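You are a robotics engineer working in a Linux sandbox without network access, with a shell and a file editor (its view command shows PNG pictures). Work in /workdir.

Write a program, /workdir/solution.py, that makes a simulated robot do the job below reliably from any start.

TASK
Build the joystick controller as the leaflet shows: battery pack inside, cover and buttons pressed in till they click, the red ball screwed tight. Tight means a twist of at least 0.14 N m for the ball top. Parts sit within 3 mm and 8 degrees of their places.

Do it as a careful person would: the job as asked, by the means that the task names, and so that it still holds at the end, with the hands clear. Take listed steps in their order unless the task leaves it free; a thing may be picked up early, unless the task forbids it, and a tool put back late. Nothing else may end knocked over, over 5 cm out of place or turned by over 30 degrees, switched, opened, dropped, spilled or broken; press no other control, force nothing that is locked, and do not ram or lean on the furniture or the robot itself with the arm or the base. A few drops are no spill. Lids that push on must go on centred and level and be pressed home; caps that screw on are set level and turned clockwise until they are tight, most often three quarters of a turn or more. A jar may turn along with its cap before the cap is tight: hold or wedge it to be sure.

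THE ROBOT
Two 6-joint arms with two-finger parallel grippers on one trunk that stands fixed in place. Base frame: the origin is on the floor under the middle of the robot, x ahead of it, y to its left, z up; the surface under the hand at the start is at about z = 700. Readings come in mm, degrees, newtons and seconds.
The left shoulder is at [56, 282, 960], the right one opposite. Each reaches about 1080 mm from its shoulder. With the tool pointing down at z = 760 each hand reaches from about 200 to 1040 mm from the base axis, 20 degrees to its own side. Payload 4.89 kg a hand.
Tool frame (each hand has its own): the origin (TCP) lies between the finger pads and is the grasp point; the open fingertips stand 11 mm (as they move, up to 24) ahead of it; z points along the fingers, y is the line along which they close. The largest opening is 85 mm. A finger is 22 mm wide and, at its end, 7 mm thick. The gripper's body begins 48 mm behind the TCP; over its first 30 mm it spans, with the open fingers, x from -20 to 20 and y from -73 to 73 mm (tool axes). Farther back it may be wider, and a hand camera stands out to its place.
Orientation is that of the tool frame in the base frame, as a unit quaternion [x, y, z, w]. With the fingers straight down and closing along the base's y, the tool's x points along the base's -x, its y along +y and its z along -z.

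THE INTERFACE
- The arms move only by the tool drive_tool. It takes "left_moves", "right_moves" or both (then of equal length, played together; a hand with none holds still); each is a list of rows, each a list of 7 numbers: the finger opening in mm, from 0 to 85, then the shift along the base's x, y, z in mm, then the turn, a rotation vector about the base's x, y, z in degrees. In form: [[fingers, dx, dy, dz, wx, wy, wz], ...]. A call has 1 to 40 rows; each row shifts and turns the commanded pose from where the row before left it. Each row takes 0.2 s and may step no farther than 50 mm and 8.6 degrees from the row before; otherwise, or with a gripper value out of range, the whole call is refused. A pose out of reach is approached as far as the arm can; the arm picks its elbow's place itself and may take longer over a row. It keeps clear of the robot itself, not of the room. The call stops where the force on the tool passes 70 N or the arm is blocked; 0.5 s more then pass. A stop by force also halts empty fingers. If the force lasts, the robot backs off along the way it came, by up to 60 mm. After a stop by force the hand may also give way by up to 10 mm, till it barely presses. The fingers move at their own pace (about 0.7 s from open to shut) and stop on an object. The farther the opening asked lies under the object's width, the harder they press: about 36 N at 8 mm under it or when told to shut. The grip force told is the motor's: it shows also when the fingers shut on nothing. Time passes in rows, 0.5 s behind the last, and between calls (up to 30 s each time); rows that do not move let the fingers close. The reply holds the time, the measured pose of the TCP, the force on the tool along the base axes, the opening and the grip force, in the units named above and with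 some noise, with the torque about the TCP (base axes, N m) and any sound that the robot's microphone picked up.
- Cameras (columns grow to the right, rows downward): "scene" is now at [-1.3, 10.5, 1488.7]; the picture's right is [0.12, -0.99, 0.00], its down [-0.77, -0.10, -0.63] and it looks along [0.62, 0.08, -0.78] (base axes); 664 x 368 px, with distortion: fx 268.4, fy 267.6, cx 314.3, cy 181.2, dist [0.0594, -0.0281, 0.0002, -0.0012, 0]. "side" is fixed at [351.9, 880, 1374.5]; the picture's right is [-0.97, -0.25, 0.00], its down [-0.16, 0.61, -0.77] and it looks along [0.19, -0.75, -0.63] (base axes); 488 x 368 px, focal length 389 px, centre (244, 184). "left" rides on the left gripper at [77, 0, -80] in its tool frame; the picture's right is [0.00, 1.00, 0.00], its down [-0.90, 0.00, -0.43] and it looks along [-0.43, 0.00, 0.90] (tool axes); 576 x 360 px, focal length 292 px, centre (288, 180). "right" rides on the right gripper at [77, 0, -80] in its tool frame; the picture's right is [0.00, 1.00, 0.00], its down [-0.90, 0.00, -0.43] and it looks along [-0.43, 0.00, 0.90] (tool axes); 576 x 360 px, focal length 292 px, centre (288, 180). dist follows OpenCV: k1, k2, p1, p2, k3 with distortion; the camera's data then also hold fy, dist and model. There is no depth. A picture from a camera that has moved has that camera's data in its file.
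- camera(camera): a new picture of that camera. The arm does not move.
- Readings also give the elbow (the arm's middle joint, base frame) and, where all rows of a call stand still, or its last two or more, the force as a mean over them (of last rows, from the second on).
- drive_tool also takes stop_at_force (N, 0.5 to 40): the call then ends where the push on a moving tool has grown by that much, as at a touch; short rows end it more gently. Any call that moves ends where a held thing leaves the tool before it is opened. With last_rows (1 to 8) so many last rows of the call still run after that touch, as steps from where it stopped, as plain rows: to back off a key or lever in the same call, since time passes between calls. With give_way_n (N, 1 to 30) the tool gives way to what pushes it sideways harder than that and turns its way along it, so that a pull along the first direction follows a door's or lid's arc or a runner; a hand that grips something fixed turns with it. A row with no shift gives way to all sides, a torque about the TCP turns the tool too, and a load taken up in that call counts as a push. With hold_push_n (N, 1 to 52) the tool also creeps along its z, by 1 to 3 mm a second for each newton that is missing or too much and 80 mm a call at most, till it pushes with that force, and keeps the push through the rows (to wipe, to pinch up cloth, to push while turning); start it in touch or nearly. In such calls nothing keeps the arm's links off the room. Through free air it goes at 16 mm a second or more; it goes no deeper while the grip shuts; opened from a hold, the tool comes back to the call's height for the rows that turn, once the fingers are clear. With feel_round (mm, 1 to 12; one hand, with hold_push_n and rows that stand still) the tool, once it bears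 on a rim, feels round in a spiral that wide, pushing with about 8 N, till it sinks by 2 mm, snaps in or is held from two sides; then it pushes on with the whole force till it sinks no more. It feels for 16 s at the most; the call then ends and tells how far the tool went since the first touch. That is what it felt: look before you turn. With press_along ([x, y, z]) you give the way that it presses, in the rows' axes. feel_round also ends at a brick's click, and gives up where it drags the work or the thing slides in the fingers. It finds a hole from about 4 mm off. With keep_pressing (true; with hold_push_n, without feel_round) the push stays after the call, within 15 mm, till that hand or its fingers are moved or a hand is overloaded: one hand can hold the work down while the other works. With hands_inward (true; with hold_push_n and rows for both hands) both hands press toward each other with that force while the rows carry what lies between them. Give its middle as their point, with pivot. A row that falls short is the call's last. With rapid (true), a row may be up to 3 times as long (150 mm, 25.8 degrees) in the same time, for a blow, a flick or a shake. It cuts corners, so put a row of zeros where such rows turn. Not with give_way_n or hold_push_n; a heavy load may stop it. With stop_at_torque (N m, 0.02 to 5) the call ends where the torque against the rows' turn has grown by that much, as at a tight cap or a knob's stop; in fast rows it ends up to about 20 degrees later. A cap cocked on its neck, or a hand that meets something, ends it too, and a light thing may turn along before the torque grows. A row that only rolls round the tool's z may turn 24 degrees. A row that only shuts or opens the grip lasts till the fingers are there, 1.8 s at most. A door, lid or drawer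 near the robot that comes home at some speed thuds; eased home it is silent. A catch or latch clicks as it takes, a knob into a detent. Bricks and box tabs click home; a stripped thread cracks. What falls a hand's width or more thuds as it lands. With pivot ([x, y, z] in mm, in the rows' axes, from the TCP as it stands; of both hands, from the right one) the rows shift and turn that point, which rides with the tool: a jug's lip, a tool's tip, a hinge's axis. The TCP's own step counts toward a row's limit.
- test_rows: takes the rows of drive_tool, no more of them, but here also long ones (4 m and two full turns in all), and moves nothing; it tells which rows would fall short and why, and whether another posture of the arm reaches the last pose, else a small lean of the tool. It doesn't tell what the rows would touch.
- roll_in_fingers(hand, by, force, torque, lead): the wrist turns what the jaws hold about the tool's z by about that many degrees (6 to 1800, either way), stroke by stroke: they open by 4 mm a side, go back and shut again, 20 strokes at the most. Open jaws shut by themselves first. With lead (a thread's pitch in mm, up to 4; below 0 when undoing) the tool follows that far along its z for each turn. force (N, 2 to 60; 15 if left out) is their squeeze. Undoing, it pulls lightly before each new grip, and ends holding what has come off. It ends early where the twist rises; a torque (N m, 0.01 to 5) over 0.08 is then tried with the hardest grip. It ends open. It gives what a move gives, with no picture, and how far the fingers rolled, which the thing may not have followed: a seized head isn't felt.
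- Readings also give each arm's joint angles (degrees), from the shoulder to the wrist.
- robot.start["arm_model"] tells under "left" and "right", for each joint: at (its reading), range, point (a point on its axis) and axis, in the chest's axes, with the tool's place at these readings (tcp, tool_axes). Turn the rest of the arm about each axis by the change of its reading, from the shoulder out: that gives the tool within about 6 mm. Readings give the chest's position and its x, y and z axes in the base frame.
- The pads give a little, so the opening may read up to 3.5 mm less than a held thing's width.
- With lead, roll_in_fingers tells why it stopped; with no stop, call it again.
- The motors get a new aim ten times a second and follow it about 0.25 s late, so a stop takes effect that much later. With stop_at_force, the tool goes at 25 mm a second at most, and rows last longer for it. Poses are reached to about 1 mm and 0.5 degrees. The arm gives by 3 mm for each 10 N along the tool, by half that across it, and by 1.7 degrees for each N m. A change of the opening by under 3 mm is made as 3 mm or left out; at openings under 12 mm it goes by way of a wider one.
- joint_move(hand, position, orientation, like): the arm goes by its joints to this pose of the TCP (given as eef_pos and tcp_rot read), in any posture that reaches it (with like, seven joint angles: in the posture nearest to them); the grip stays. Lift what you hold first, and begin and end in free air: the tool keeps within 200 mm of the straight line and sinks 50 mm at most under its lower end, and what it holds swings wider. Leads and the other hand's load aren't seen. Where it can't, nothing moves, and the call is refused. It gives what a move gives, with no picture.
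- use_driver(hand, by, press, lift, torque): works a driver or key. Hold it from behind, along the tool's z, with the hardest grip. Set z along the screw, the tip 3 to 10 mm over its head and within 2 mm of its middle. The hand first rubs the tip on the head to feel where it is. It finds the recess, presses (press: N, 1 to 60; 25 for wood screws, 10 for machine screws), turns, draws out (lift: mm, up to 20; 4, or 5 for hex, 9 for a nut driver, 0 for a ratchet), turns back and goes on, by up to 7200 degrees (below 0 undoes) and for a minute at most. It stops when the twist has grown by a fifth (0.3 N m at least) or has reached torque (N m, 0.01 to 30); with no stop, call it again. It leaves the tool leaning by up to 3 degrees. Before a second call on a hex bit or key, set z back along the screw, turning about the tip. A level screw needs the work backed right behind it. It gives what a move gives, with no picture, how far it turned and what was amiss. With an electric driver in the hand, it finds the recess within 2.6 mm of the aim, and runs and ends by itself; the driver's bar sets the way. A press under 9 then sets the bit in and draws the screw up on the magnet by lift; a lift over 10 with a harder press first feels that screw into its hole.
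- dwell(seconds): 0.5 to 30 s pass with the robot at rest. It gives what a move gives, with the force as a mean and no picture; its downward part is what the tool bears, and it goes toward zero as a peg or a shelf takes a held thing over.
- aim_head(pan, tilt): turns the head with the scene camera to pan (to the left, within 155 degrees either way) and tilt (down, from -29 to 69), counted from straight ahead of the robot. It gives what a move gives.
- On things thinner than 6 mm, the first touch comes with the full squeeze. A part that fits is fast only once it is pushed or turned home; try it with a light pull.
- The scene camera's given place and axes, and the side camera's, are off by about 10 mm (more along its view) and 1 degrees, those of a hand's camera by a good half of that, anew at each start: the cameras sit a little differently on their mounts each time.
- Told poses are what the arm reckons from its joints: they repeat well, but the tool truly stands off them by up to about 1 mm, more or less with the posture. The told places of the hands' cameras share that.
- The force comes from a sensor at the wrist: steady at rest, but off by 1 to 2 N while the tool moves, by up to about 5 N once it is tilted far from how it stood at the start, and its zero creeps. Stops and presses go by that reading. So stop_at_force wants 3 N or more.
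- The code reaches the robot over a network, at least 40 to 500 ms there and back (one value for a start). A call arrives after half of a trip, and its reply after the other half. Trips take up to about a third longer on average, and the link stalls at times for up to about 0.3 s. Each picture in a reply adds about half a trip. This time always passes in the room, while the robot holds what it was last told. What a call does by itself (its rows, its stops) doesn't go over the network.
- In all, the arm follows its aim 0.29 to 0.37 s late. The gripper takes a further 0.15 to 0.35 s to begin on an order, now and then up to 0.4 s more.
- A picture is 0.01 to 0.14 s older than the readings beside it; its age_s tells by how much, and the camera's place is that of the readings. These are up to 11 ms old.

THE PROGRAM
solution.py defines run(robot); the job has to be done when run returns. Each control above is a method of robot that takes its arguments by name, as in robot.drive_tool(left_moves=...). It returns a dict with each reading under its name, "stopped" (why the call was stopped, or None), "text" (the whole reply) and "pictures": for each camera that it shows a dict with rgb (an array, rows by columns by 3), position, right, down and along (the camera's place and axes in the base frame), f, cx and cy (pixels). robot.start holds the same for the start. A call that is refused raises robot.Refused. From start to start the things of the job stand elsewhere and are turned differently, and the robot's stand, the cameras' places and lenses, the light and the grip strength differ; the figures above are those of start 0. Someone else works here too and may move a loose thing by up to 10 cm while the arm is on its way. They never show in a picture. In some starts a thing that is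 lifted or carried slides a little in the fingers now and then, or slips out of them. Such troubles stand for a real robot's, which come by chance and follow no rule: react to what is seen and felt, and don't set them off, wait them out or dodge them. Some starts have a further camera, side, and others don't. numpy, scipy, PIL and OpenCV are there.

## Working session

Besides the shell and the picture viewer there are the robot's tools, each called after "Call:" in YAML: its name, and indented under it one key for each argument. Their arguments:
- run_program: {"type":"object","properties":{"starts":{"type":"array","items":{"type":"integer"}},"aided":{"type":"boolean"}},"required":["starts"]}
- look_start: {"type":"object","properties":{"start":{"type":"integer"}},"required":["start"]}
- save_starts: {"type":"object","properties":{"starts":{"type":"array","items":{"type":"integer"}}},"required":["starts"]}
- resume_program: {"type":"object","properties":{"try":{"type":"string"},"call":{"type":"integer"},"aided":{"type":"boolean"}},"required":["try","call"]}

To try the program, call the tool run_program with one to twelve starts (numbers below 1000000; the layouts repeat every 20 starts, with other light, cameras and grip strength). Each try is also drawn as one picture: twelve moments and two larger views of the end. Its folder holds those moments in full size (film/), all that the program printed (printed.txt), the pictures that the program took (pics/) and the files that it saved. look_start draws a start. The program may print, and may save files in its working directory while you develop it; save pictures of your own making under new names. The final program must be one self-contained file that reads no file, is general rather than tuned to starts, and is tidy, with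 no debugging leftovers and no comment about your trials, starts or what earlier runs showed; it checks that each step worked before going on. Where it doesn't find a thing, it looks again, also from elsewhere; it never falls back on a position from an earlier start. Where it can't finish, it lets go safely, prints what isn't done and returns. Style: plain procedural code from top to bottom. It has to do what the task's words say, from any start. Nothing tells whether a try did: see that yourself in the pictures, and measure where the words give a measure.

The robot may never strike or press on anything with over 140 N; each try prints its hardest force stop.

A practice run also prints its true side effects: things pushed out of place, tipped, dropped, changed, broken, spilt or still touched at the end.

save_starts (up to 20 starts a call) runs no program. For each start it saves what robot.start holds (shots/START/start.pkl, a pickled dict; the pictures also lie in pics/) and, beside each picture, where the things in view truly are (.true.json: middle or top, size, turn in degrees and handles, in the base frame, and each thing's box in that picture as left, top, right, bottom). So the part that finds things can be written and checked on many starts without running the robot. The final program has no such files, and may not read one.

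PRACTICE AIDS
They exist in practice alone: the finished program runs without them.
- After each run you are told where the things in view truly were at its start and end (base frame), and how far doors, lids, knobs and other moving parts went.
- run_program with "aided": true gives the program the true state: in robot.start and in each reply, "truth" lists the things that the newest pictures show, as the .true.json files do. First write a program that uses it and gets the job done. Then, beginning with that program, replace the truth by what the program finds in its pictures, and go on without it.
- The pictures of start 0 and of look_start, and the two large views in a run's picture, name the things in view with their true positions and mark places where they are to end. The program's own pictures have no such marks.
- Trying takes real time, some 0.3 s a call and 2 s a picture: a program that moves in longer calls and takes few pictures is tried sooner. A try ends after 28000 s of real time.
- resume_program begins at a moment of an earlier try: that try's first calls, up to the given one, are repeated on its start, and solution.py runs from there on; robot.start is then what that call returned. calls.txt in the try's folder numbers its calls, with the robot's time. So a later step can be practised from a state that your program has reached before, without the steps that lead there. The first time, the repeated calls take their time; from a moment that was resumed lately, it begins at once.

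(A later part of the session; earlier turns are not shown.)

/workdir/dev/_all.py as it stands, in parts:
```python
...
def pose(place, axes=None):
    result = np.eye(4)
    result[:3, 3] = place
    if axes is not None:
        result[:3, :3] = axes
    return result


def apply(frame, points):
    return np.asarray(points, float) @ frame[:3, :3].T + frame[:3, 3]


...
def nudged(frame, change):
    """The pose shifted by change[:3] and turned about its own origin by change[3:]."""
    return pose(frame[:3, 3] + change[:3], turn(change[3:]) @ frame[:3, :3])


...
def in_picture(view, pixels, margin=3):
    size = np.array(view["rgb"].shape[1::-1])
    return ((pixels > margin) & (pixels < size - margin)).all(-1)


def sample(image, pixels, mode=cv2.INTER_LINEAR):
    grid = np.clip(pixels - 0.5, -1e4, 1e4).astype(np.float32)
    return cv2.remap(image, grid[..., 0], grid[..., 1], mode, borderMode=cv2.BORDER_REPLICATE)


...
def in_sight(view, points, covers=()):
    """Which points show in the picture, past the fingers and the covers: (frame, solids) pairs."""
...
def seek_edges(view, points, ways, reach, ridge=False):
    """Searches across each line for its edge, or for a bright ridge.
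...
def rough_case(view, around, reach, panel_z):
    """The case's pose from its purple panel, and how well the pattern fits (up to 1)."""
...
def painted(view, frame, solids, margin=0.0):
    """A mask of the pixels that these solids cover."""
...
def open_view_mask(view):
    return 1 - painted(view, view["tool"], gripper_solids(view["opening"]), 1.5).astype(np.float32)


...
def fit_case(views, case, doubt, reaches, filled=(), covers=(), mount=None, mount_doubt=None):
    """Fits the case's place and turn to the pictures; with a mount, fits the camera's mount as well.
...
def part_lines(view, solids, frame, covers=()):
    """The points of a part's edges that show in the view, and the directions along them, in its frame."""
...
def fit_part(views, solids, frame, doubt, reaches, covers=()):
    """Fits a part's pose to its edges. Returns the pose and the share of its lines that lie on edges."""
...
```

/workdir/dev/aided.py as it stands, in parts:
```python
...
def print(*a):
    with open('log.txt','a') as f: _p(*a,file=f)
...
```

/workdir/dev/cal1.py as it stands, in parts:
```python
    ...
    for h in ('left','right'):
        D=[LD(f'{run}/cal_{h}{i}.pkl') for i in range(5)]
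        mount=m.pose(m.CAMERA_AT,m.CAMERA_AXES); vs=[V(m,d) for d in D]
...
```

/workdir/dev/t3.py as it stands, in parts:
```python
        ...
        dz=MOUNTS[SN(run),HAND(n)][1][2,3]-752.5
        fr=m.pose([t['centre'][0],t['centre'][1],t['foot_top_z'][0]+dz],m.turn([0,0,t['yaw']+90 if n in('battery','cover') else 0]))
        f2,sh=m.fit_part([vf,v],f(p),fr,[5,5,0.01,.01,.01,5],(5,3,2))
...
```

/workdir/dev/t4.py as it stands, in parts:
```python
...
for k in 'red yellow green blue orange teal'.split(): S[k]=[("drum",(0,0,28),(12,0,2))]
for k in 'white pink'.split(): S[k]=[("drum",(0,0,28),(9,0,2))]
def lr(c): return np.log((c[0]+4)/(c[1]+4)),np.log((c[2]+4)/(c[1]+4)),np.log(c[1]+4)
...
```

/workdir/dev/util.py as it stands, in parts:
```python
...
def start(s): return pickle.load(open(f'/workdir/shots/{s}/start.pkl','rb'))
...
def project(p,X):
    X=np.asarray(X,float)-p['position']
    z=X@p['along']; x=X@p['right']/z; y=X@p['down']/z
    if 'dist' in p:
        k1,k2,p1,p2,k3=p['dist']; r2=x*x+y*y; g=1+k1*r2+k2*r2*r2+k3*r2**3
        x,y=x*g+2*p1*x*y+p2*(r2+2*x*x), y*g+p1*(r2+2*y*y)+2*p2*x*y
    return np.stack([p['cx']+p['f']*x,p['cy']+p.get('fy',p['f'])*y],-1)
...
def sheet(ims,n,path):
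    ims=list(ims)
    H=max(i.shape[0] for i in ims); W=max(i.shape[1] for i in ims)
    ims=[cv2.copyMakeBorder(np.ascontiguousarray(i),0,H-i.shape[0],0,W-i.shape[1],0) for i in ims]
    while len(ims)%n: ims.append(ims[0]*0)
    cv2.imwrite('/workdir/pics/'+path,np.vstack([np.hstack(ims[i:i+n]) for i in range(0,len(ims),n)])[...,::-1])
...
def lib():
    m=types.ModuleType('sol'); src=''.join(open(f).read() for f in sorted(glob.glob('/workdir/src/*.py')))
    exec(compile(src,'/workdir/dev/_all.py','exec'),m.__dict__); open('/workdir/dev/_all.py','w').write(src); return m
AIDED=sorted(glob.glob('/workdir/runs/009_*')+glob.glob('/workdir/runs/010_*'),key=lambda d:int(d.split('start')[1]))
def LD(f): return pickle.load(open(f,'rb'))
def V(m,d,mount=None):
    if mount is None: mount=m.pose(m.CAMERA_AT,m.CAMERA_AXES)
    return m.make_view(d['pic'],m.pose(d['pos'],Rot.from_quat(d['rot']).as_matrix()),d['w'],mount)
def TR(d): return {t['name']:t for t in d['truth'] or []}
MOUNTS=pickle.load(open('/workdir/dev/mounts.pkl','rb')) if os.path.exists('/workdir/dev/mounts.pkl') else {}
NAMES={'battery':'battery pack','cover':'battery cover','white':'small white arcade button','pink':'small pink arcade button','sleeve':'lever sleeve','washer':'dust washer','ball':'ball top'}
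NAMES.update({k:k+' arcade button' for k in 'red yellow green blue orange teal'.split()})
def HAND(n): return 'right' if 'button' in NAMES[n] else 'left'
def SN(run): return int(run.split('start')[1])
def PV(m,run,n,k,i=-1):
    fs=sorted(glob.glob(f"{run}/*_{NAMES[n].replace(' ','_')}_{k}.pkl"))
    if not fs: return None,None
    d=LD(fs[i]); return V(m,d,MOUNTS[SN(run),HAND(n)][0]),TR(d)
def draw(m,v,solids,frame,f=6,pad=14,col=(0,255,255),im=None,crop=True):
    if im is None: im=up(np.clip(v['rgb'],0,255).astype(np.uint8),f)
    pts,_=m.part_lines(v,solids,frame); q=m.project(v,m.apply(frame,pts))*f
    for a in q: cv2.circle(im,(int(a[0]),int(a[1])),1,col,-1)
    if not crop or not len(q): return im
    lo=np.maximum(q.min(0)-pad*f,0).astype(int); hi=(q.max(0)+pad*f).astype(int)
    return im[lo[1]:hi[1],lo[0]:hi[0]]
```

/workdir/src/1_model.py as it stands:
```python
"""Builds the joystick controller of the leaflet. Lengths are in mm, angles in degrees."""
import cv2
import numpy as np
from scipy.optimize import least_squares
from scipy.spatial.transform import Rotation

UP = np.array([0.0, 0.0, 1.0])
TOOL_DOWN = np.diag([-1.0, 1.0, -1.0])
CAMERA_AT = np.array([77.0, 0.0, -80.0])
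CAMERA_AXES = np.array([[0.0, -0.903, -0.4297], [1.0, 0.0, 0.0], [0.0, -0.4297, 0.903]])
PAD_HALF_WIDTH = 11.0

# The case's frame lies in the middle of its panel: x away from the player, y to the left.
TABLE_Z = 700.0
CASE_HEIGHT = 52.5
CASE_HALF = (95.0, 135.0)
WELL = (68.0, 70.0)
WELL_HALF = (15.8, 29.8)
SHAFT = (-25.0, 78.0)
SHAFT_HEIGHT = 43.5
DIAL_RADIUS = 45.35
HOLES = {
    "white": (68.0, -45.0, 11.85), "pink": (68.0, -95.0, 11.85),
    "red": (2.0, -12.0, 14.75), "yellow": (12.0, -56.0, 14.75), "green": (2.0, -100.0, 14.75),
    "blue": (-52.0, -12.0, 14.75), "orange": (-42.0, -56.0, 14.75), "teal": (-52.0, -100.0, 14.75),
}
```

Call:
run_program:
  starts: [0,5]
  aided: true

```text
start 0: the program ran to its end; ended at 346 s after 222 calls; force stops 0; side effects: none; picture: runs/011_start0/film.png
truly, at the start (base frame, mm): battery pack middle [640.0, 375.0, 717.0], turned -90.0 degrees; lever sleeve middle [462.0, 519.0, 716.0], turned -29.0 degrees; dust washer middle [535.0, 335.0, 714.0], turned -90.0 degrees; red arcade button middle [585.0, -153.0, 721.0], turned -175.0 degrees; yellow arcade button middle [727.0, -221.0, 721.0], turned -175.0 degrees; green arcade button middle [652.0, -147.0, 721.0], turned -175.0 degrees; blue arcade button middle [659.0, -227.0, 721.0], turned -175.0 degrees; orange arcade button middle [591.0, -233.0, 721.0], turned -175.0 degrees; teal arcade button middle [517.0, -158.0, 721.0], turned -175.0 degrees; small white arcade button middle [524.0, -238.0, 721.0], turned -175.0 degrees; small pink arcade button middle [720.0, -141.0, 721.0], turned -175.0 degrees; battery cover middle [720.0, 375.0, 714.0], turned -90.0 degrees; ball top middle [587.0, 375.0, 721.0], turned -180.0 degrees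; button tray middle [622.0, -190.0, 706.0], turned -85.0 degrees; lever parts tray middle [625.0, 375.0, 708.0], turned -90.0 degrees; joystick controller case middle [640.0, 100.0, 748.0], turned -90.0 degrees
truly, at the end (base frame, mm): battery pack middle [640.0, 375.0, 717.0], turned -90.0 degrees; lever sleeve middle [462.0, 519.0, 716.0], turned -29.0 degrees; dust washer middle [535.0, 335.0, 714.0], turned -90.0 degrees; red arcade button middle [585.0, -153.0, 721.0], turned -175.0 degrees; yellow arcade button middle [727.0, -221.0, 721.0], turned -175.0 degrees; green arcade button middle [652.0, -147.0, 721.0], turned -175.0 degrees; blue arcade button middle [659.0, -227.0, 721.0], turned -175.0 degrees; orange arcade button middle [591.0, -233.0, 721.0], turned -175.0 degrees; teal arcade button middle [517.0, -158.0, 721.0], turned -175.0 degrees; small white arcade button middle [524.0, -238.0, 721.0], turned -175.0 degrees; small pink arcade button middle [720.0, -141.0, 721.0], turned -175.0 degrees; battery cover middle [720.0, 375.0, 714.0], turned -90.0 degrees; ball top middle [587.0, 375.0, 721.0], turned -180.0 degrees; lever parts tray middle [625.0, 375.0, 708.0], turned -90.0 degrees; game chip middle [810.0, 530.0, 703.0], turned 90.0 degrees; game chip middle [810.0, 490.0, 703.0], turned 90.0 degrees

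start 5: the program ran to its end; ended at 353 s after 222 calls; force stops 0; side effects: none; picture: runs/011_start5/film.png
truly, at the start (base frame, mm): battery pack middle [590.0, 275.0, 717.0], turned -90.0 degrees; lever sleeve middle [485.0, 315.0, 721.0], turned -90.0 degrees; dust washer middle [485.0, 235.0, 714.0], turned -90.0 degrees; red arcade button middle [541.0, -235.0, 721.0], turned -180.0 degrees; yellow arcade button middle [677.0, -315.0, 721.0], turned -180.0 degrees; green arcade button middle [609.0, -235.0, 721.0], turned 180.0 degrees; blue arcade button middle [609.0, -315.0, 721.0], turned 180.0 degrees; orange arcade button middle [541.0, -315.0, 721.0], turned -180.0 degrees; teal arcade button middle [473.0, -235.0, 721.0], turned -180.0 degrees; small white arcade button middle [473.0, -315.0, 721.0], turned 180.0 degrees; small pink arcade button middle [677.0, -235.0, 721.0], turned 180.0 degrees; battery cover middle [670.0, 275.0, 714.0], turned -90.0 degrees; ball top middle [537.0, 275.0, 721.0], turned -180.0 degrees; lever parts tray middle [575.0, 275.0, 708.0], turned -90.0 degrees; button tray middle [575.0, -275.0, 706.0], turned -90.0 degrees; joystick controller case middle [590.0, 0.0, 748.0], turned -90.0 degrees
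truly, at the end (base frame, mm): battery pack middle [590.0, 275.0, 717.0], turned -90.0 degrees; lever sleeve middle [485.0, 315.0, 721.0], turned -90.0 degrees; dust washer middle [485.0, 235.0, 714.0], turned -90.0 degrees; red arcade button middle [541.0, -235.0, 721.0], turned -180.0 degrees; yellow arcade button middle [677.0, -315.0, 721.0], turned -180.0 degrees; green arcade button middle [609.0, -235.0, 721.0], turned 180.0 degrees; blue arcade button middle [609.0, -315.0, 721.0], turned 180.0 degrees; orange arcade button middle [541.0, -315.0, 721.0], turned -180.0 degrees; teal arcade button middle [473.0, -235.0, 721.0], turned -180.0 degrees; small white arcade button middle [473.0, -315.0, 721.0], turned 180.0 degrees; small pink arcade button middle [677.0, -235.0, 721.0], turned 180.0 degrees; battery cover middle [670.0, 275.0, 714.0], turned -90.0 degrees; ball top middle [537.0, 275.0, 721.0], turned -180.0 degrees; lever parts tray middle [575.0, 275.0, 708.0], turned -90.0 degrees; button tray middle [575.0, -275.0, 706.0], turned -90.0 degrees; game chip middle [760.0, 510.0, 703.0], turned 90.0 degrees
```

```bash
cd /workdir; cat > dev/t5.py <<'E'
import sys; sys.path.insert(0,'dev')
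from util import *
m=lib()
def calib(run,h):
    D=[LD(f'{run}/cal_{h}{i}.pkl') for i in range(5)]
    t=TR(D[0])['joystick controller case']
    mount=m.pose(m.CAMERA_AT,m.CAMERA_AXES); vs=[V(m,d) for d in D]
    c,sc=m.rough_case(vs[0],t['centre'][:2],60,752.5)
    c,m1,sh1=m.fit_case(vs[:1],c,[10,10,10,3],(12,8,5,3,2))
    dz=752.5-c[2,3]; c=m.nudged(c,[0,0,dz,0,0,0]); mount=m.nudged(mount,[0,0,-dz,0,0,0])
    c,mount,sh=m.fit_case(vs,c,[10,10,5,3],(14,10,7,5,3,2,1.5),mount=mount,mount_doubt=[8,8,10,1,1,1])
    print(h,c[:3,3],sh); return mount,c
def btn(p): return [("drum",(0,0,p[1]/2),(p[0],0,p[1]/2)),("drum",(0,0,(p[1]+p[3])/2),(p[2],0,(p[3]-p[1])/2)),("drum",(0,0,(p[3]+p[5])/2),(p[4],0,(p[5]-p[3])/2))]
M={'battery':(lambda p:[("box",(0,0,12),(p[0],p[1],p[2]))],[14.5,28.5,11.5]),
'cover':(lambda p:[("box",(0,0,(p[2]+p[3])/2),(p[0],p[1],(p[3]-p[2])/2)),("box",(0,0,(p[3]+p[6])/2),(p[4],p[5],(p[6]-p[3])/2))],[21,35,3.5,6,5,20,17.5]),
'green':(btn,[14.2,21.5,16.8,25,12.5,30.5]),'pink':(btn,[11.4,21.5,13.8,25,9.5,30.5]),
'sleeve':(lambda p:[("drum",(0,0,p[2]/2),(p[0],p[1],p[2]/2))],[7,4.8,33]),
'washer':(lambda p:[("drum",(0,0,p[2]/2),(p[0],p[1],p[2]/2))],[20,7.5,2.5]),
'ball':(lambda p:[("ball",(0,0,p[1]),(p[0],0,p[1]))],[17.3,14.5])}
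if __name__=='__main__':
    C={(s,h):calib(f'runs/011_start{s}',h) for s in (0,5) for h in('left','right')}
    pickle.dump(C,open('/tmp/C.pkl','wb'))
    ims=[]
    for n,(f,p) in M.items():
        for s in (0,5):
            D=[LD(f"runs/011_start{s}/{NAMES[n].replace(' ','_')}_m{i}.pkl") for i in range(7)]
            mount,c=C[s,HAND(n)]; vs=[V(m,d,mount) for d in D]; t=TR(D[0])[NAMES[n]]
            fr=m.pose([t['centre'][0],t['centre'][1],t['foot_top_z'][0]+c[2,3]-752.5])
            f2,sh=m.fit_part(vs,f(p),fr,[5,5,3,.01,.01,5],(5,3,2,1.5))
            print(n,s,f2[:3,3]-fr[:3,3],round(sh,2),'single:',*[(m.fit_part([v],f(p),f2,[5,5,.01,.01,.01,5],(3,2,1.5))[0]-f2)[:2,3].round(1) for v in vs])
            if s==0: ims+=[draw(m,vs[i],f(p),f2,f=4 if n not in('battery','cover') else 2,pad=6) for i in (0,1,2,3,6)]
    sheet(ims,5,'c.png')
E
python3 dev/t5.py
```

```text
left [639.94 100.67 752.39] 0.991130820399113
right [640.91 100.32 752.87] 0.9826350606394708
left [589.63   0.6  752.34] 0.9317621266100301
right [590.11  -0.05 753.39] 0.9755419677598666
battery 0 [-0.27  0.8  -0.63] 0.8 single: [-0.   0.3] [0.  0.1] [ 0.2 -0.2] [ 0.1 -0.6] [-0.7 -0.5] [-0.1  0.2] [-0.7  0.2]
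battery 5 [-0.55  0.34 -1.11] 0.79 single: [-0.  -0.2] [0.4 0.2] [-0.5  0.3] [0.4 0.1] [-0.3 -0.3] [ 0.2 -0.4] [-0.5  0. ]
cover 0 [-0.13  0.5  -0.41] 0.82 single: [-0.4 -0. ] [0.2 0.5] [ 0.3 -0. ] [ 0.  -0.4] [-0.3  0. ] [-0.2 -0.1] [-0.2  0.2]
cover 5 [-0.26  0.19 -0.95] 0.81 single: [0.1 0.1] [ 0.1 -0.2] [0.1 0.1] [-0.1  0. ] [0.1 0.2] [-0.1 -0.3] [-0.2 -0.1]
green 0 [ 1.29 -0.06  0.84] 0.72 single: [0.4 0.2] [0.3 0. ] [ 0.1 -0.2] [-0.3 -0.1] [-0.   0.1] [ 0.1 -0.6] [-0.1  0.3]
green 5 [ 0.03 -0.16  0.24] 0.74 single: [-0.2  0.3] [0.3 0.2] [ 0.8 -0.6] [-0.5 -0.6] [-0.2 -0.1] [ 0.5 -0.4] [-0.1  0.2]
pink 0 [ 1.24 -0.73  0.74] 0.71 single: [-0.2  0.3] [0.3 0.2] [ 0.2 -0.3] [-0.5 -0.3] [0.1 0.2] [0.1 0. ] [ 0.1 -0.1]
pink 5 [ 0.28 -0.3   0.17] 0.76 single: [-0.1  0.1] [0.2 0.4] [ 0.2 -0.2] [-0.4 -0.2] [-0.4  0.1] [ 0.3 -0.6] [0.3 0.2]
sleeve 0 [-0.07 -0.05 -1.12] 0.95 single: [-0.4  0.2] [0.5 0. ] [0.4 0.1] [ 0.3 -0.1] [-0.4 -0. ] [-0.1 -0.4] [-0.3  0.2]
sleeve 5 [-0.5   0.32 -1.43] 0.85 single: [-0.4  0. ] [ 0.7 -0.2] [-0.1  0.2] [0.5 0.1] [0. 0.] [ 0.1 -0.2] [-0.5  0.3]
washer 0 [-0.21  0.69 -0.66] 0.88 single: [-0.1  0.1] [0.1 0.1] [0.3 0.1] [ 0.4 -0.1] [-0.2 -0.2] [-0.4 -0.7] [-0.2  0.1]
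washer 5 [-0.49  0.41 -1.08] 0.88 single: [-0.1  0.1] [ 0.4 -0. ] [0. 0.] [0.  0.2] [ 0.1 -0.2] [ 0.1 -0.3] [-0.4  0.2]
ball 0 [-0.09  0.56 -1.  ] 0.9 single: [0.  0.2] [1.  0.5] [ 0.3 -0.3] [ 0.3 -0.1] [-0.6  0. ] [-0.3 -0.3] [-0.  -0.1]
ball 5 [-0.37  0.35 -1.76] 0.79 single: [0.3 0.2] [ 2.  -0.2] [-0.  -0.2] [0.1 0.3] [-0.   0.4] [ 0.1 -0.2] [-0.5  0. ]
```

View /workdir/pics/c.png

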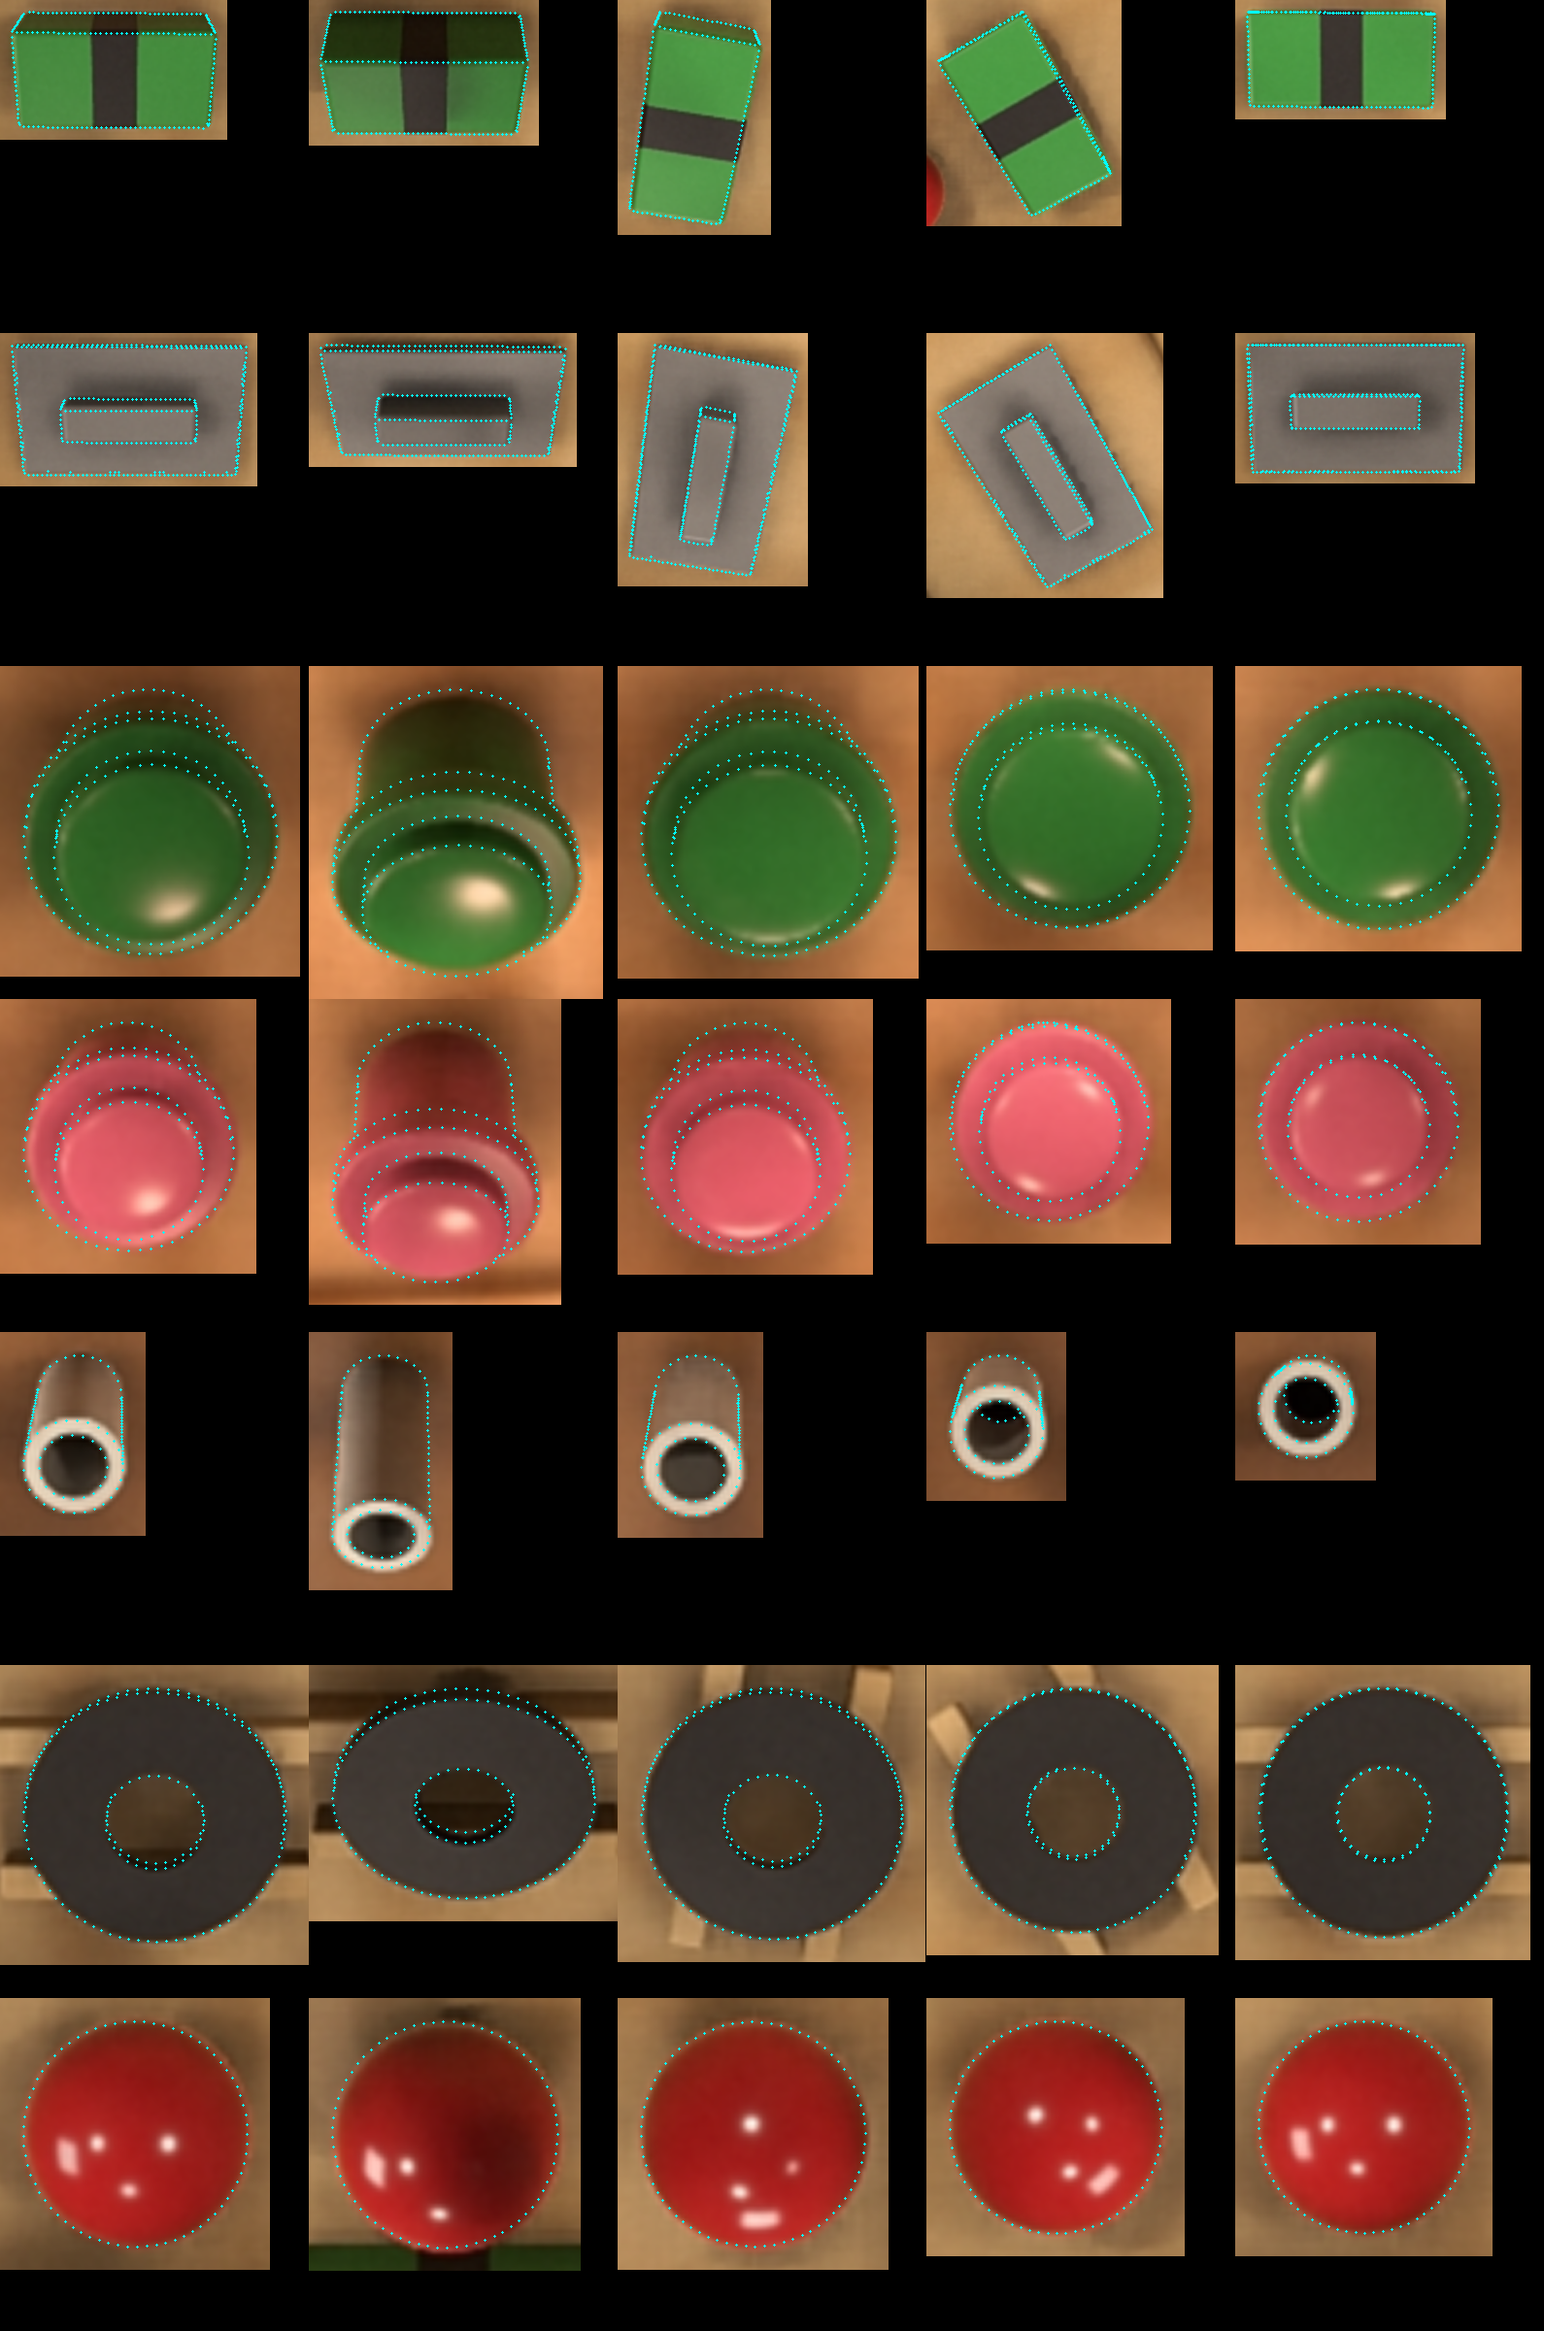

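```bash
cd /workdir; cat > dev/t6.py <<'E'
import sys; sys.path.insert(0,'dev')
from t5 import *
C=pickle.load(open('/tmp/C.pkl','rb'))
for n in sys.argv[1:]:
    f,p=M[n]; p=np.array(p,float); data=[]
    for s in (0,5):
        D=[LD(f"runs/011_start{s}/{NAMES[n].replace(' ','_')}_m{i}.pkl") for i in range(7)]
        mount,c=C[s,HAND(n)]; vs=[V(m,d,mount) for d in D]; t=TR(D[0])[NAMES[n]]
        fr=m.pose([t['centre'][0],t['centre'][1],t['foot_top_z'][0]+c[2,3]-753])
        data.append((vs,m.fit_part(vs,f(p),fr,[5,5,.01,.01,.01,5],(5,3,2))[0]))
    def score(p):
        tot=[]
        for vs,fr in data:
            for v in vs:
                f2,sh=m.fit_part([v],f(p),fr,[.2,.2,0.01,.01,.01,5],(2,))
                pts,ways=m.part_lines(v,f(p),f2); P=m.apply(f2,pts)
                fo,ac,w=m.seek_edges(v,P,ways@f2[:3,:3].T,2); r=((m.project(v,P)-fo)*ac).sum(-1)
                tot.append((w*np.exp(-0.5*(r/0.5)**2)).mean())
        return np.mean(tot)
    best=score(p)
    for step in (0.5,0.25,0.12):
        for i in range(len(p)):
            for s in (1,-1):
                ok=False
                while True:
                    q=p.copy(); q[i]+=s*step; sc=score(q)
                    if sc>best: best,p,ok=sc,q,True
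                    else: break
                if ok: break
    print(n,p,best)
E
(python3 dev/t6.py battery cover sleeve washer > /tmp/a.txt &  python3 dev/t6.py green pink ball > /tmp/b.txt; wait); cat /tmp/a.txt /tmp/b.txt
cat > dev/t7.py <<'E'
import sys; sys.path.insert(0,'dev')
from util import *
for s in range(20):
    st=start(s); line=f'{s:2d}'
    for c in ('scene','left','right'):
        a=st['pictures'][c]['rgb'].astype(float)+4
        r=np.log(a[...,0]/a[...,1]); b=np.log(a[...,2]/a[...,1]); ok=(a[...,1]>50)&(b<np.median(b))
        line+=f'  {c} {np.median(r[ok]):.2f} {np.median(b[ok]):.2f} {np.median(a[...,1][ok]):4.0f}'
    print(line)
E
python3 dev/t7.py
```

```text
battery [14.75 28.5  11.75] 0.6762878198577614
cover [20.75 34.88  5.62  5.5   5.25 19.5  15.25] 0.7333452378774324
sleeve [ 7.    4.68 32.87] 0.7956415546135936
washer [20.    7.63  2.5 ] 0.7506193602647017
green [13.95 21.12 16.8  25.62 11.88 30.62] 0.6373954851654811
pink [10.78 20.77 13.8  25.5   9.12 30.63] 0.6054497489289
ball [17.05 14.5 ] 0.7681951621008009
 0  scene 0.29 -0.33  112  left 0.38 -0.42  103  right 0.55 -0.53  106
 1  scene 0.31 -0.38  103  left 0.41 -0.49   81  right 0.32 -0.40  108
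 2  scene 0.41 -0.42  105  left 0.35 -0.41  103  right 0.36 -0.42  124
 3  scene 0.30 -0.37  140  left 0.37 -0.44  134  right 0.30 -0.37  171
 4  scene 0.38 -0.42   99  left 0.46 -0.51   89  right 0.39 -0.48  103
 5  scene 0.25 -0.35  101  left 0.31 -0.43  102  right 0.32 -0.39  132
 6  scene 0.38 -0.39  107  left 0.39 -0.42  101  right 0.37 -0.39  118
 7  scene 0.33 -0.38  121  left 0.35 -0.45  130  right 0.30 -0.37  148
 8  scene 0.31 -0.41  100  left 0.44 -0.52   95  right 0.40 -0.46  107
 9  scene 0.27 -0.32  106  left 0.39 -0.45   98  right 0.34 -0.41  155
10  scene 0.30 -0.41   94  left 0.39 -0.49  102  right 0.39 -0.49  131
11  scene 0.36 -0.39  119  left 0.38 -0.44  114  right 0.36 -0.43  135
12  scene 0.30 -0.37  132  left 0.33 -0.35  126  right 0.15 -0.34  217
13  scene 0.35 -0.41  116  left 0.38 -0.46  123  right 0.34 -0.45  130
14  scene 0.39 -0.41  107  left 0.34 -0.39  114  right 0.35 -0.36  120
15  scene 0.29 -0.40  114  left 0.41 -0.48  106  right 0.36 -0.41  119
16  scene 0.28 -0.34  107  left 0.38 -0.40   94  right 0.38 -0.41  120
17  scene 0.33 -0.37  118  left 0.39 -0.42  117  right 0.36 -0.40  159
18  scene 0.31 -0.36  144  left 0.33 -0.41  151  right 0.32 -0.40  164
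19  scene 0.26 -0.37  125  left 0.41 -0.45  115  right 0.32 -0.47  135
```

```bash
cd /workdir
python3 - <<'E'
import pickle
st=pickle.load(open('/workdir/shots/0/start.pkl','rb'))
for h in ('left','right'):
    am=st['arm_model'][h]
    print(h, am.keys() if isinstance(am,dict) else type(am))
    for j in am['joints']: print('  ',j)
    print(am['tcp'],am['tool_axes'])
print([k for k in st if k not in('pictures',)])
E
```

```text
left dict_keys(['at', 'range', 'point', 'axis', 'slides', 'tcp', 'tool_axes'])Traceback (most recent call last):
  File "<stdin>", line 6, in <module>
KeyError: 'joints'
```

```bash
cd /workdir; python3 - <<'E'
import pickle
st=pickle.load(open('/workdir/shots/0/start.pkl','rb'))
for h in ('left','right'):
    for k,v in st['arm_model'][h].items(): print(h,k,v)
print([k for k in st if k not in('pictures',)])
E
```

```text
left at [1.46, 18.21, 0.0, 90.25, 108.42, 90.01, 1.52]
left range [[-170.0, 170.0], [-95.0, 112.0], [0.0, 0.0], [2.0, 164.0], [-66.0, 273.0], [-170.0, 170.0], [-175.0, 175.0]]
left point [[60.0, 420.0, 0.0], [56.5, 282.0, 0.0], [56.5, 282.0, 0.0], [192.6, 409.6, 403.7], [564.3, 400.2, 279.6], [561.1, 273.2, 279.6], [661.0, 270.7, 179.6]]
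left axis [[0.0, 0.0, -1.0], [0.0255, 0.9997, 0.0], [0.0, 0.0, 0.0], [0.0255, 0.9997, 0.0], [-0.0255, -0.9997, 0.0], [0.9997, -0.0255, -0.0005], [0.0005, -0.0001, 1.0]]
left slides [False, False, False, False, False, False, False]
left tcp [660.9, 270.7, 37.5]
left tool_axes [[-1.0, -0.001, 0.0005], [-0.001, 1.0, 0.0001], [-0.0005, 0.0001, -1.0]]
right at [13.57, 15.8, 0.0, 95.45, 111.31, 89.97, 13.58]
right range [[-170.0, 170.0], [-95.0, 112.0], [0.0, 0.0], [2.0, 164.0], [-66.0, 273.0], [-170.0, 170.0], [-175.0, 175.0]]
right point [[60.0, -420.0, 0.0], [27.6, -285.9, 0.0], [27.6, -285.9, 0.0], [170.9, -386.0, 408.9], [526.0, -300.3, 266.8], [496.2, -176.9, 266.8], [593.5, -153.3, 166.9]]
right axis [[0.0, 0.0, 1.0], [-0.2346, 0.9721, 0.0], [0.0, 0.0, 0.0], [-0.2346, 0.9721, 0.0], [0.2346, -0.9721, 0.0], [-0.9721, -0.2346, -0.001], [0.0009, 0.0008, -1.0]]
right slides [False, False, False, False, False, False, False]
right tcp [593.6, -153.2, 24.9]
right tool_axes [[-1.0, 0.0002, -0.0009], [0.0002, 1.0, 0.0008], [0.0009, 0.0008, -1.0]]
['stopped', 'text', 't', 'left_eef_pos', 'left_tcp_rot', 'left_wrist_force', 'left_torque', 'left_width', 'left_grasp_force', 'left_joint angles', 'left_elbow', 'right_eef_pos', 'right_tcp_rot', 'right_wrist_force', 'right_torque', 'right_width', 'right_grasp_force', 'right_joint angles', 'right_elbow', 'chest position', 'chest axes', 'head pan, tilt', 'arm_model']
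```

```bash
cd /workdir
sed -i 's/^CASE_HEIGHT = 52.5/CASE_HEIGHT = 53.0/; s/^SHAFT_HEIGHT = 43.5/SHAFT_HEIGHT = 43.0/' src/1_model.py
cat > dev/t8.py <<'E'
import sys; sys.path.insert(0,'dev')
from util import *
m=lib()
C=pickle.load(open('/tmp/C.pkl','rb'))
S={'battery':[("box",(0,18,23),(12,8,.5))],'cover':[("box",(0,0,5.5),(19,33,1))],'sleeve':[("drum",(0,0,32.5),(6.5,5,.3))],'washer':[("box",(0,14,1.5),(6,3,1))],'ball':[("ball",(0,0,14.5),(15,0,12))]}
for k in 'red yellow green blue orange teal'.split(): S[k]=[("drum",(0,0,26),(15,0,2))]
for k in 'white pink'.split(): S[k]=[("drum",(0,0,26),(12,0,2))]
def feat(c,ref):
    l=np.log(c+4)-ref; r=l[...,0]-l[...,1]+.39; b=l[...,2]-l[...,1]-.46
    return np.stack([np.degrees(np.arctan2(b,r)),np.hypot(r,b),np.log(c.max(-1)+4)-ref[0]],-1)
def white(run,h,mount,case):
    out=[]
    for i in (0,4):
        v=V(m,LD(f'{run}/cal_{h}{i}.pkl'),mount)
        u,w=np.meshgrid(np.arange(-160,-110,4.),np.arange(-130,130,4.)); P=m.apply(case,np.stack([u.ravel(),w.ravel(),0*u.ravel()-53],-1))
        q=m.project(v,P); ok=m.in_picture(v,q)
        out.append(m.sample(v['rgb'],q[ok][None])[0])
    return np.log(np.median(np.vstack(out),0)+4)
rows={}
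def add(n,v,T,ref,key):
    t=T[NAMES[n]]
    if t['tilt']>0: return
    fr=m.pose([t['centre'][0],t['centre'][1],t['foot_top_z'][0]])
    mk=m.painted(v,fr,S[n])
    if n=='sleeve': mk&=~m.painted(v,fr,[("drum",(0,0,32.5),(5,0,.3))])
    if mk.sum()==0: return
    f=feat(v['rgb'][mk],ref); 
    if n=='teal': f[:,0]%=360
    rows.setdefault(n,[]).append(np.percentile(f,[20,50,80],axis=0))
    ring=m.painted(v,fr,[("drum",(0,0,0),(42,0,.1))])&~m.painted(v,fr,[("drum",(0,0,15),(28,0,15))])&(m.open_view_mask(v)>0)
    if n not in('battery','cover'): rows.setdefault('tray' if t['foot_top_z'][0]>702 else 'table',[]).append(np.percentile(feat(v['rgb'][ring],ref),[20,50,80],axis=0))
for run in AIDED:
    s=SN(run); ref={h:white(run,h,*MOUNTS[s,h]) for h in('left','right')}
    print(s,*[(r[0]-r[1],r[2]-r[1],r[0]) and np.array([r[0]-r[1],r[2]-r[1],r[0]]) for r in ref.values()])
    for n in S:
        for k in ('far','near'):
            v,T=PV(m,run,n,k)
            if v is not None: add(n,v,T,ref[HAND(n)],s)
        v,T=PV(m,run,n,'high')
        if v is not None:
            u,w=np.meshgrid(np.arange(-90,90,5.),np.arange(-130,130,5.)); P=m.apply(MOUNTS[s,HAND(n)][1],np.stack([u.ravel(),w.ravel(),0*u.ravel()],-1))
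            P=P[m.in_sight(v,P)]; rows.setdefault('panel',[]).append(np.percentile(feat(m.sample(v['rgb'],m.project(v,P)[None])[0],ref[HAND(n)]),[20,50,80],axis=0))
for s in (0,5):
  run=f'runs/011_start{s}'
  ref={h:white(run,h,*C[s,h]) for h in('left','right')}; print(s,*[np.array([r[0]-r[1],r[2]-r[1],r[0]]) for r in ref.values()])
  for n in 'battery cover sleeve washer ball green pink white'.split():
    for i in range(7):
        d=LD(f"{run}/{NAMES[n].replace(' ','_')}_m{i}.pkl"); add(n,V(m,d,C[s,HAND(n)][0]),TR(d),ref[HAND(n)],s)
for n,R in rows.items():
    R=np.array(R); print(f'{n:8s}',*['| %s %.2f (%.2f %.2f %.2f) %.2f'%(k,R[:,0,j].min(),R[:,1,j].min(),np.median(R[:,1,j]),R[:,1,j].max(),R[:,2,j].max()) for j,k in enumerate(('hue','sat','val'))])
E
python3 dev/t8.py
```

```text
Traceback (most recent call last):
  File "/workdir/dev/t8.py", line 33, in <module>
    s=SN(run); ref={h:white(run,h,*MOUNTS[s,h]) for h in('left','right')}
                      ~~~~~^^^^^^^^^^^^^^^^^^^^
  File "/workdir/dev/t8.py", line 17, in white
    out.append(m.sample(v['rgb'],q[ok][None])[0])
               ~~~~~~~~^^^^^^^^^^^^^^^^^^^^^^
  File "/workdir/dev/_all.py", line 108, in sample
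    return cv2.remap(image, grid[..., 0], grid[..., 1], mode, borderMode=cv2.BORDER_REPLICATE)
           ~~~~~~~~~^^^^^^^^^^^^^^^^^^^^^^^^^^^^^^^^^^^^^^^^^^^^^^^^^^^^^^^^^^^^^^^^^^^^^^^^^^
cv2.error: OpenCV(4.12.0) /io/opencv/modules/imgproc/src/imgwarp.cpp:1703: error: (-215:Assertion failed) !_map1.empty() in function 'remap'
```

```bash
cd /workdir; sed -i 's/for i in (0,4):/for i in range(5):/; s/        out.append(m.sample/        if ok.any(): out.append(m.sample/' dev/t8.py; python3 dev/t8.py
```

```text
1 [ 0.39 -0.43  4.71] [ 0.38 -0.41  4.71]
2 [ 0.37 -0.4   4.8 ] [ 0.41 -0.41  4.88]
3 [ 0.44 -0.47  4.98] [ 0.3  -0.35  5.36]
4 [ 0.42 -0.42  5.11] [ 0.43 -0.49  4.79]
5 [ 0.35 -0.39  4.94] [ 0.39 -0.44  4.84]
6 [ 0.37 -0.35  5.01] [ 0.4  -0.37  4.95]
7 [ 0.36 -0.42  5.22] [ 0.4  -0.43  4.87]
8 [ 0.38 -0.41  5.08] [ 0.42 -0.47  4.96]
9 [ 0.38 -0.39  5.16] [ 0.43 -0.46  4.94]
10 [ 0.32 -0.37  5.17] [ 0.41 -0.41  5.01]
11 [ 0.39 -0.39  5.04] [ 0.44 -0.49  4.8 ]
12 [ 0.32 -0.34  5.11] [ 0.3  -0.36  5.33]
13 [ 0.38 -0.43  5.05] [ 0.4  -0.46  4.98]
14 [ 0.37 -0.35  5.01] [ 0.41 -0.4   4.65]
0 [ 0.4  -0.38  4.92] [ 0.64 -0.59  4.71]
5 [ 0.35 -0.39  4.95] [ 0.39 -0.44  4.84]
battery  | hue -132.18 (-131.75 -127.96 -124.92) -122.99 | sat 0.70 (0.77 0.98 1.24) 1.25 | val -0.76 (-0.24 0.08 0.37) 0.37
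panel    | hue -68.65 (-7.97 24.32 37.29) 39.51 | sat 0.12 (0.32 0.54 0.68) 1.09 | val -0.76 (-0.66 -0.26 0.05) 0.27
cover    | hue -69.02 (-64.75 -60.35 -51.28) -50.00 | sat 0.08 (0.09 0.16 0.22) 0.23 | val -0.56 (-0.43 -0.05 0.15) 0.20
sleeve   | hue -84.99 (-73.87 -62.20 -56.04) -53.58 | sat 0.05 (0.06 0.21 0.28) 0.43 | val -0.01 (0.09 0.42 0.55) 0.64
table    | hue -62.49 (-53.15 -52.05 -50.52) -48.86 | sat 0.54 (0.57 0.66 0.74) 0.78 | val -0.24 (-0.09 0.06 0.34) 0.47
washer   | hue -62.57 (-59.00 -55.19 -46.35) -41.51 | sat 0.11 (0.12 0.18 0.22) 0.23 | val -1.24 (-1.20 -0.72 -0.41) -0.39
tray     | hue -80.53 (-76.97 -63.19 -58.74) -53.74 | sat 0.16 (0.26 0.48 0.62) 0.65 | val -0.11 (-0.03 0.34 0.70) 0.74
ball     | hue -20.02 (-11.39 -7.38 -4.70) -2.94 | sat 1.20 (1.36 1.46 1.56) 1.66 | val -0.61 (-0.14 0.15 0.45) 0.49
red      | hue -12.63 (-7.93 -4.11 -2.02) -0.68 | sat 0.68 (1.07 1.21 1.51) 1.60 | val -0.32 (-0.11 0.32 0.57) 0.64
yellow   | hue -85.95 (-83.32 -81.92 -80.19) -76.54 | sat 0.58 (0.71 1.46 2.61) 3.20 | val -0.06 (0.08 0.53 0.74) 0.78
green    | hue -142.92 (-140.73 -136.59 -129.52) -119.35 | sat 0.39 (0.77 1.01 1.23) 1.28 | val -0.75 (-0.53 0.01 0.25) 0.34
blue     | hue 104.45 (124.35 128.29 141.37) 150.10 | sat 0.28 (0.53 0.70 0.78) 0.89 | val -0.46 (-0.20 0.21 0.45) 0.54
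orange   | hue -73.87 (-70.54 -53.18 -50.90) -42.91 | sat 0.51 (0.64 1.11 1.80) 2.04 | val -0.05 (0.17 0.55 0.83) 0.85
teal     | hue 184.58 (185.94 188.51 194.49) 201.69 | sat 0.42 (0.82 0.95 1.21) 1.34 | val -0.72 (-0.46 0.09 0.38) 0.44
white    | hue -161.23 (-109.77 -68.92 -46.83) 178.58 | sat 0.03 (0.03 0.10 0.24) 0.27 | val -0.01 (0.19 0.61 0.84) 0.85
pink     | hue 0.13 (6.75 16.91 21.42) 22.77 | sat 0.21 (0.32 0.63 0.72) 0.74 | val -0.15 (-0.02 0.46 0.77) 0.80
```

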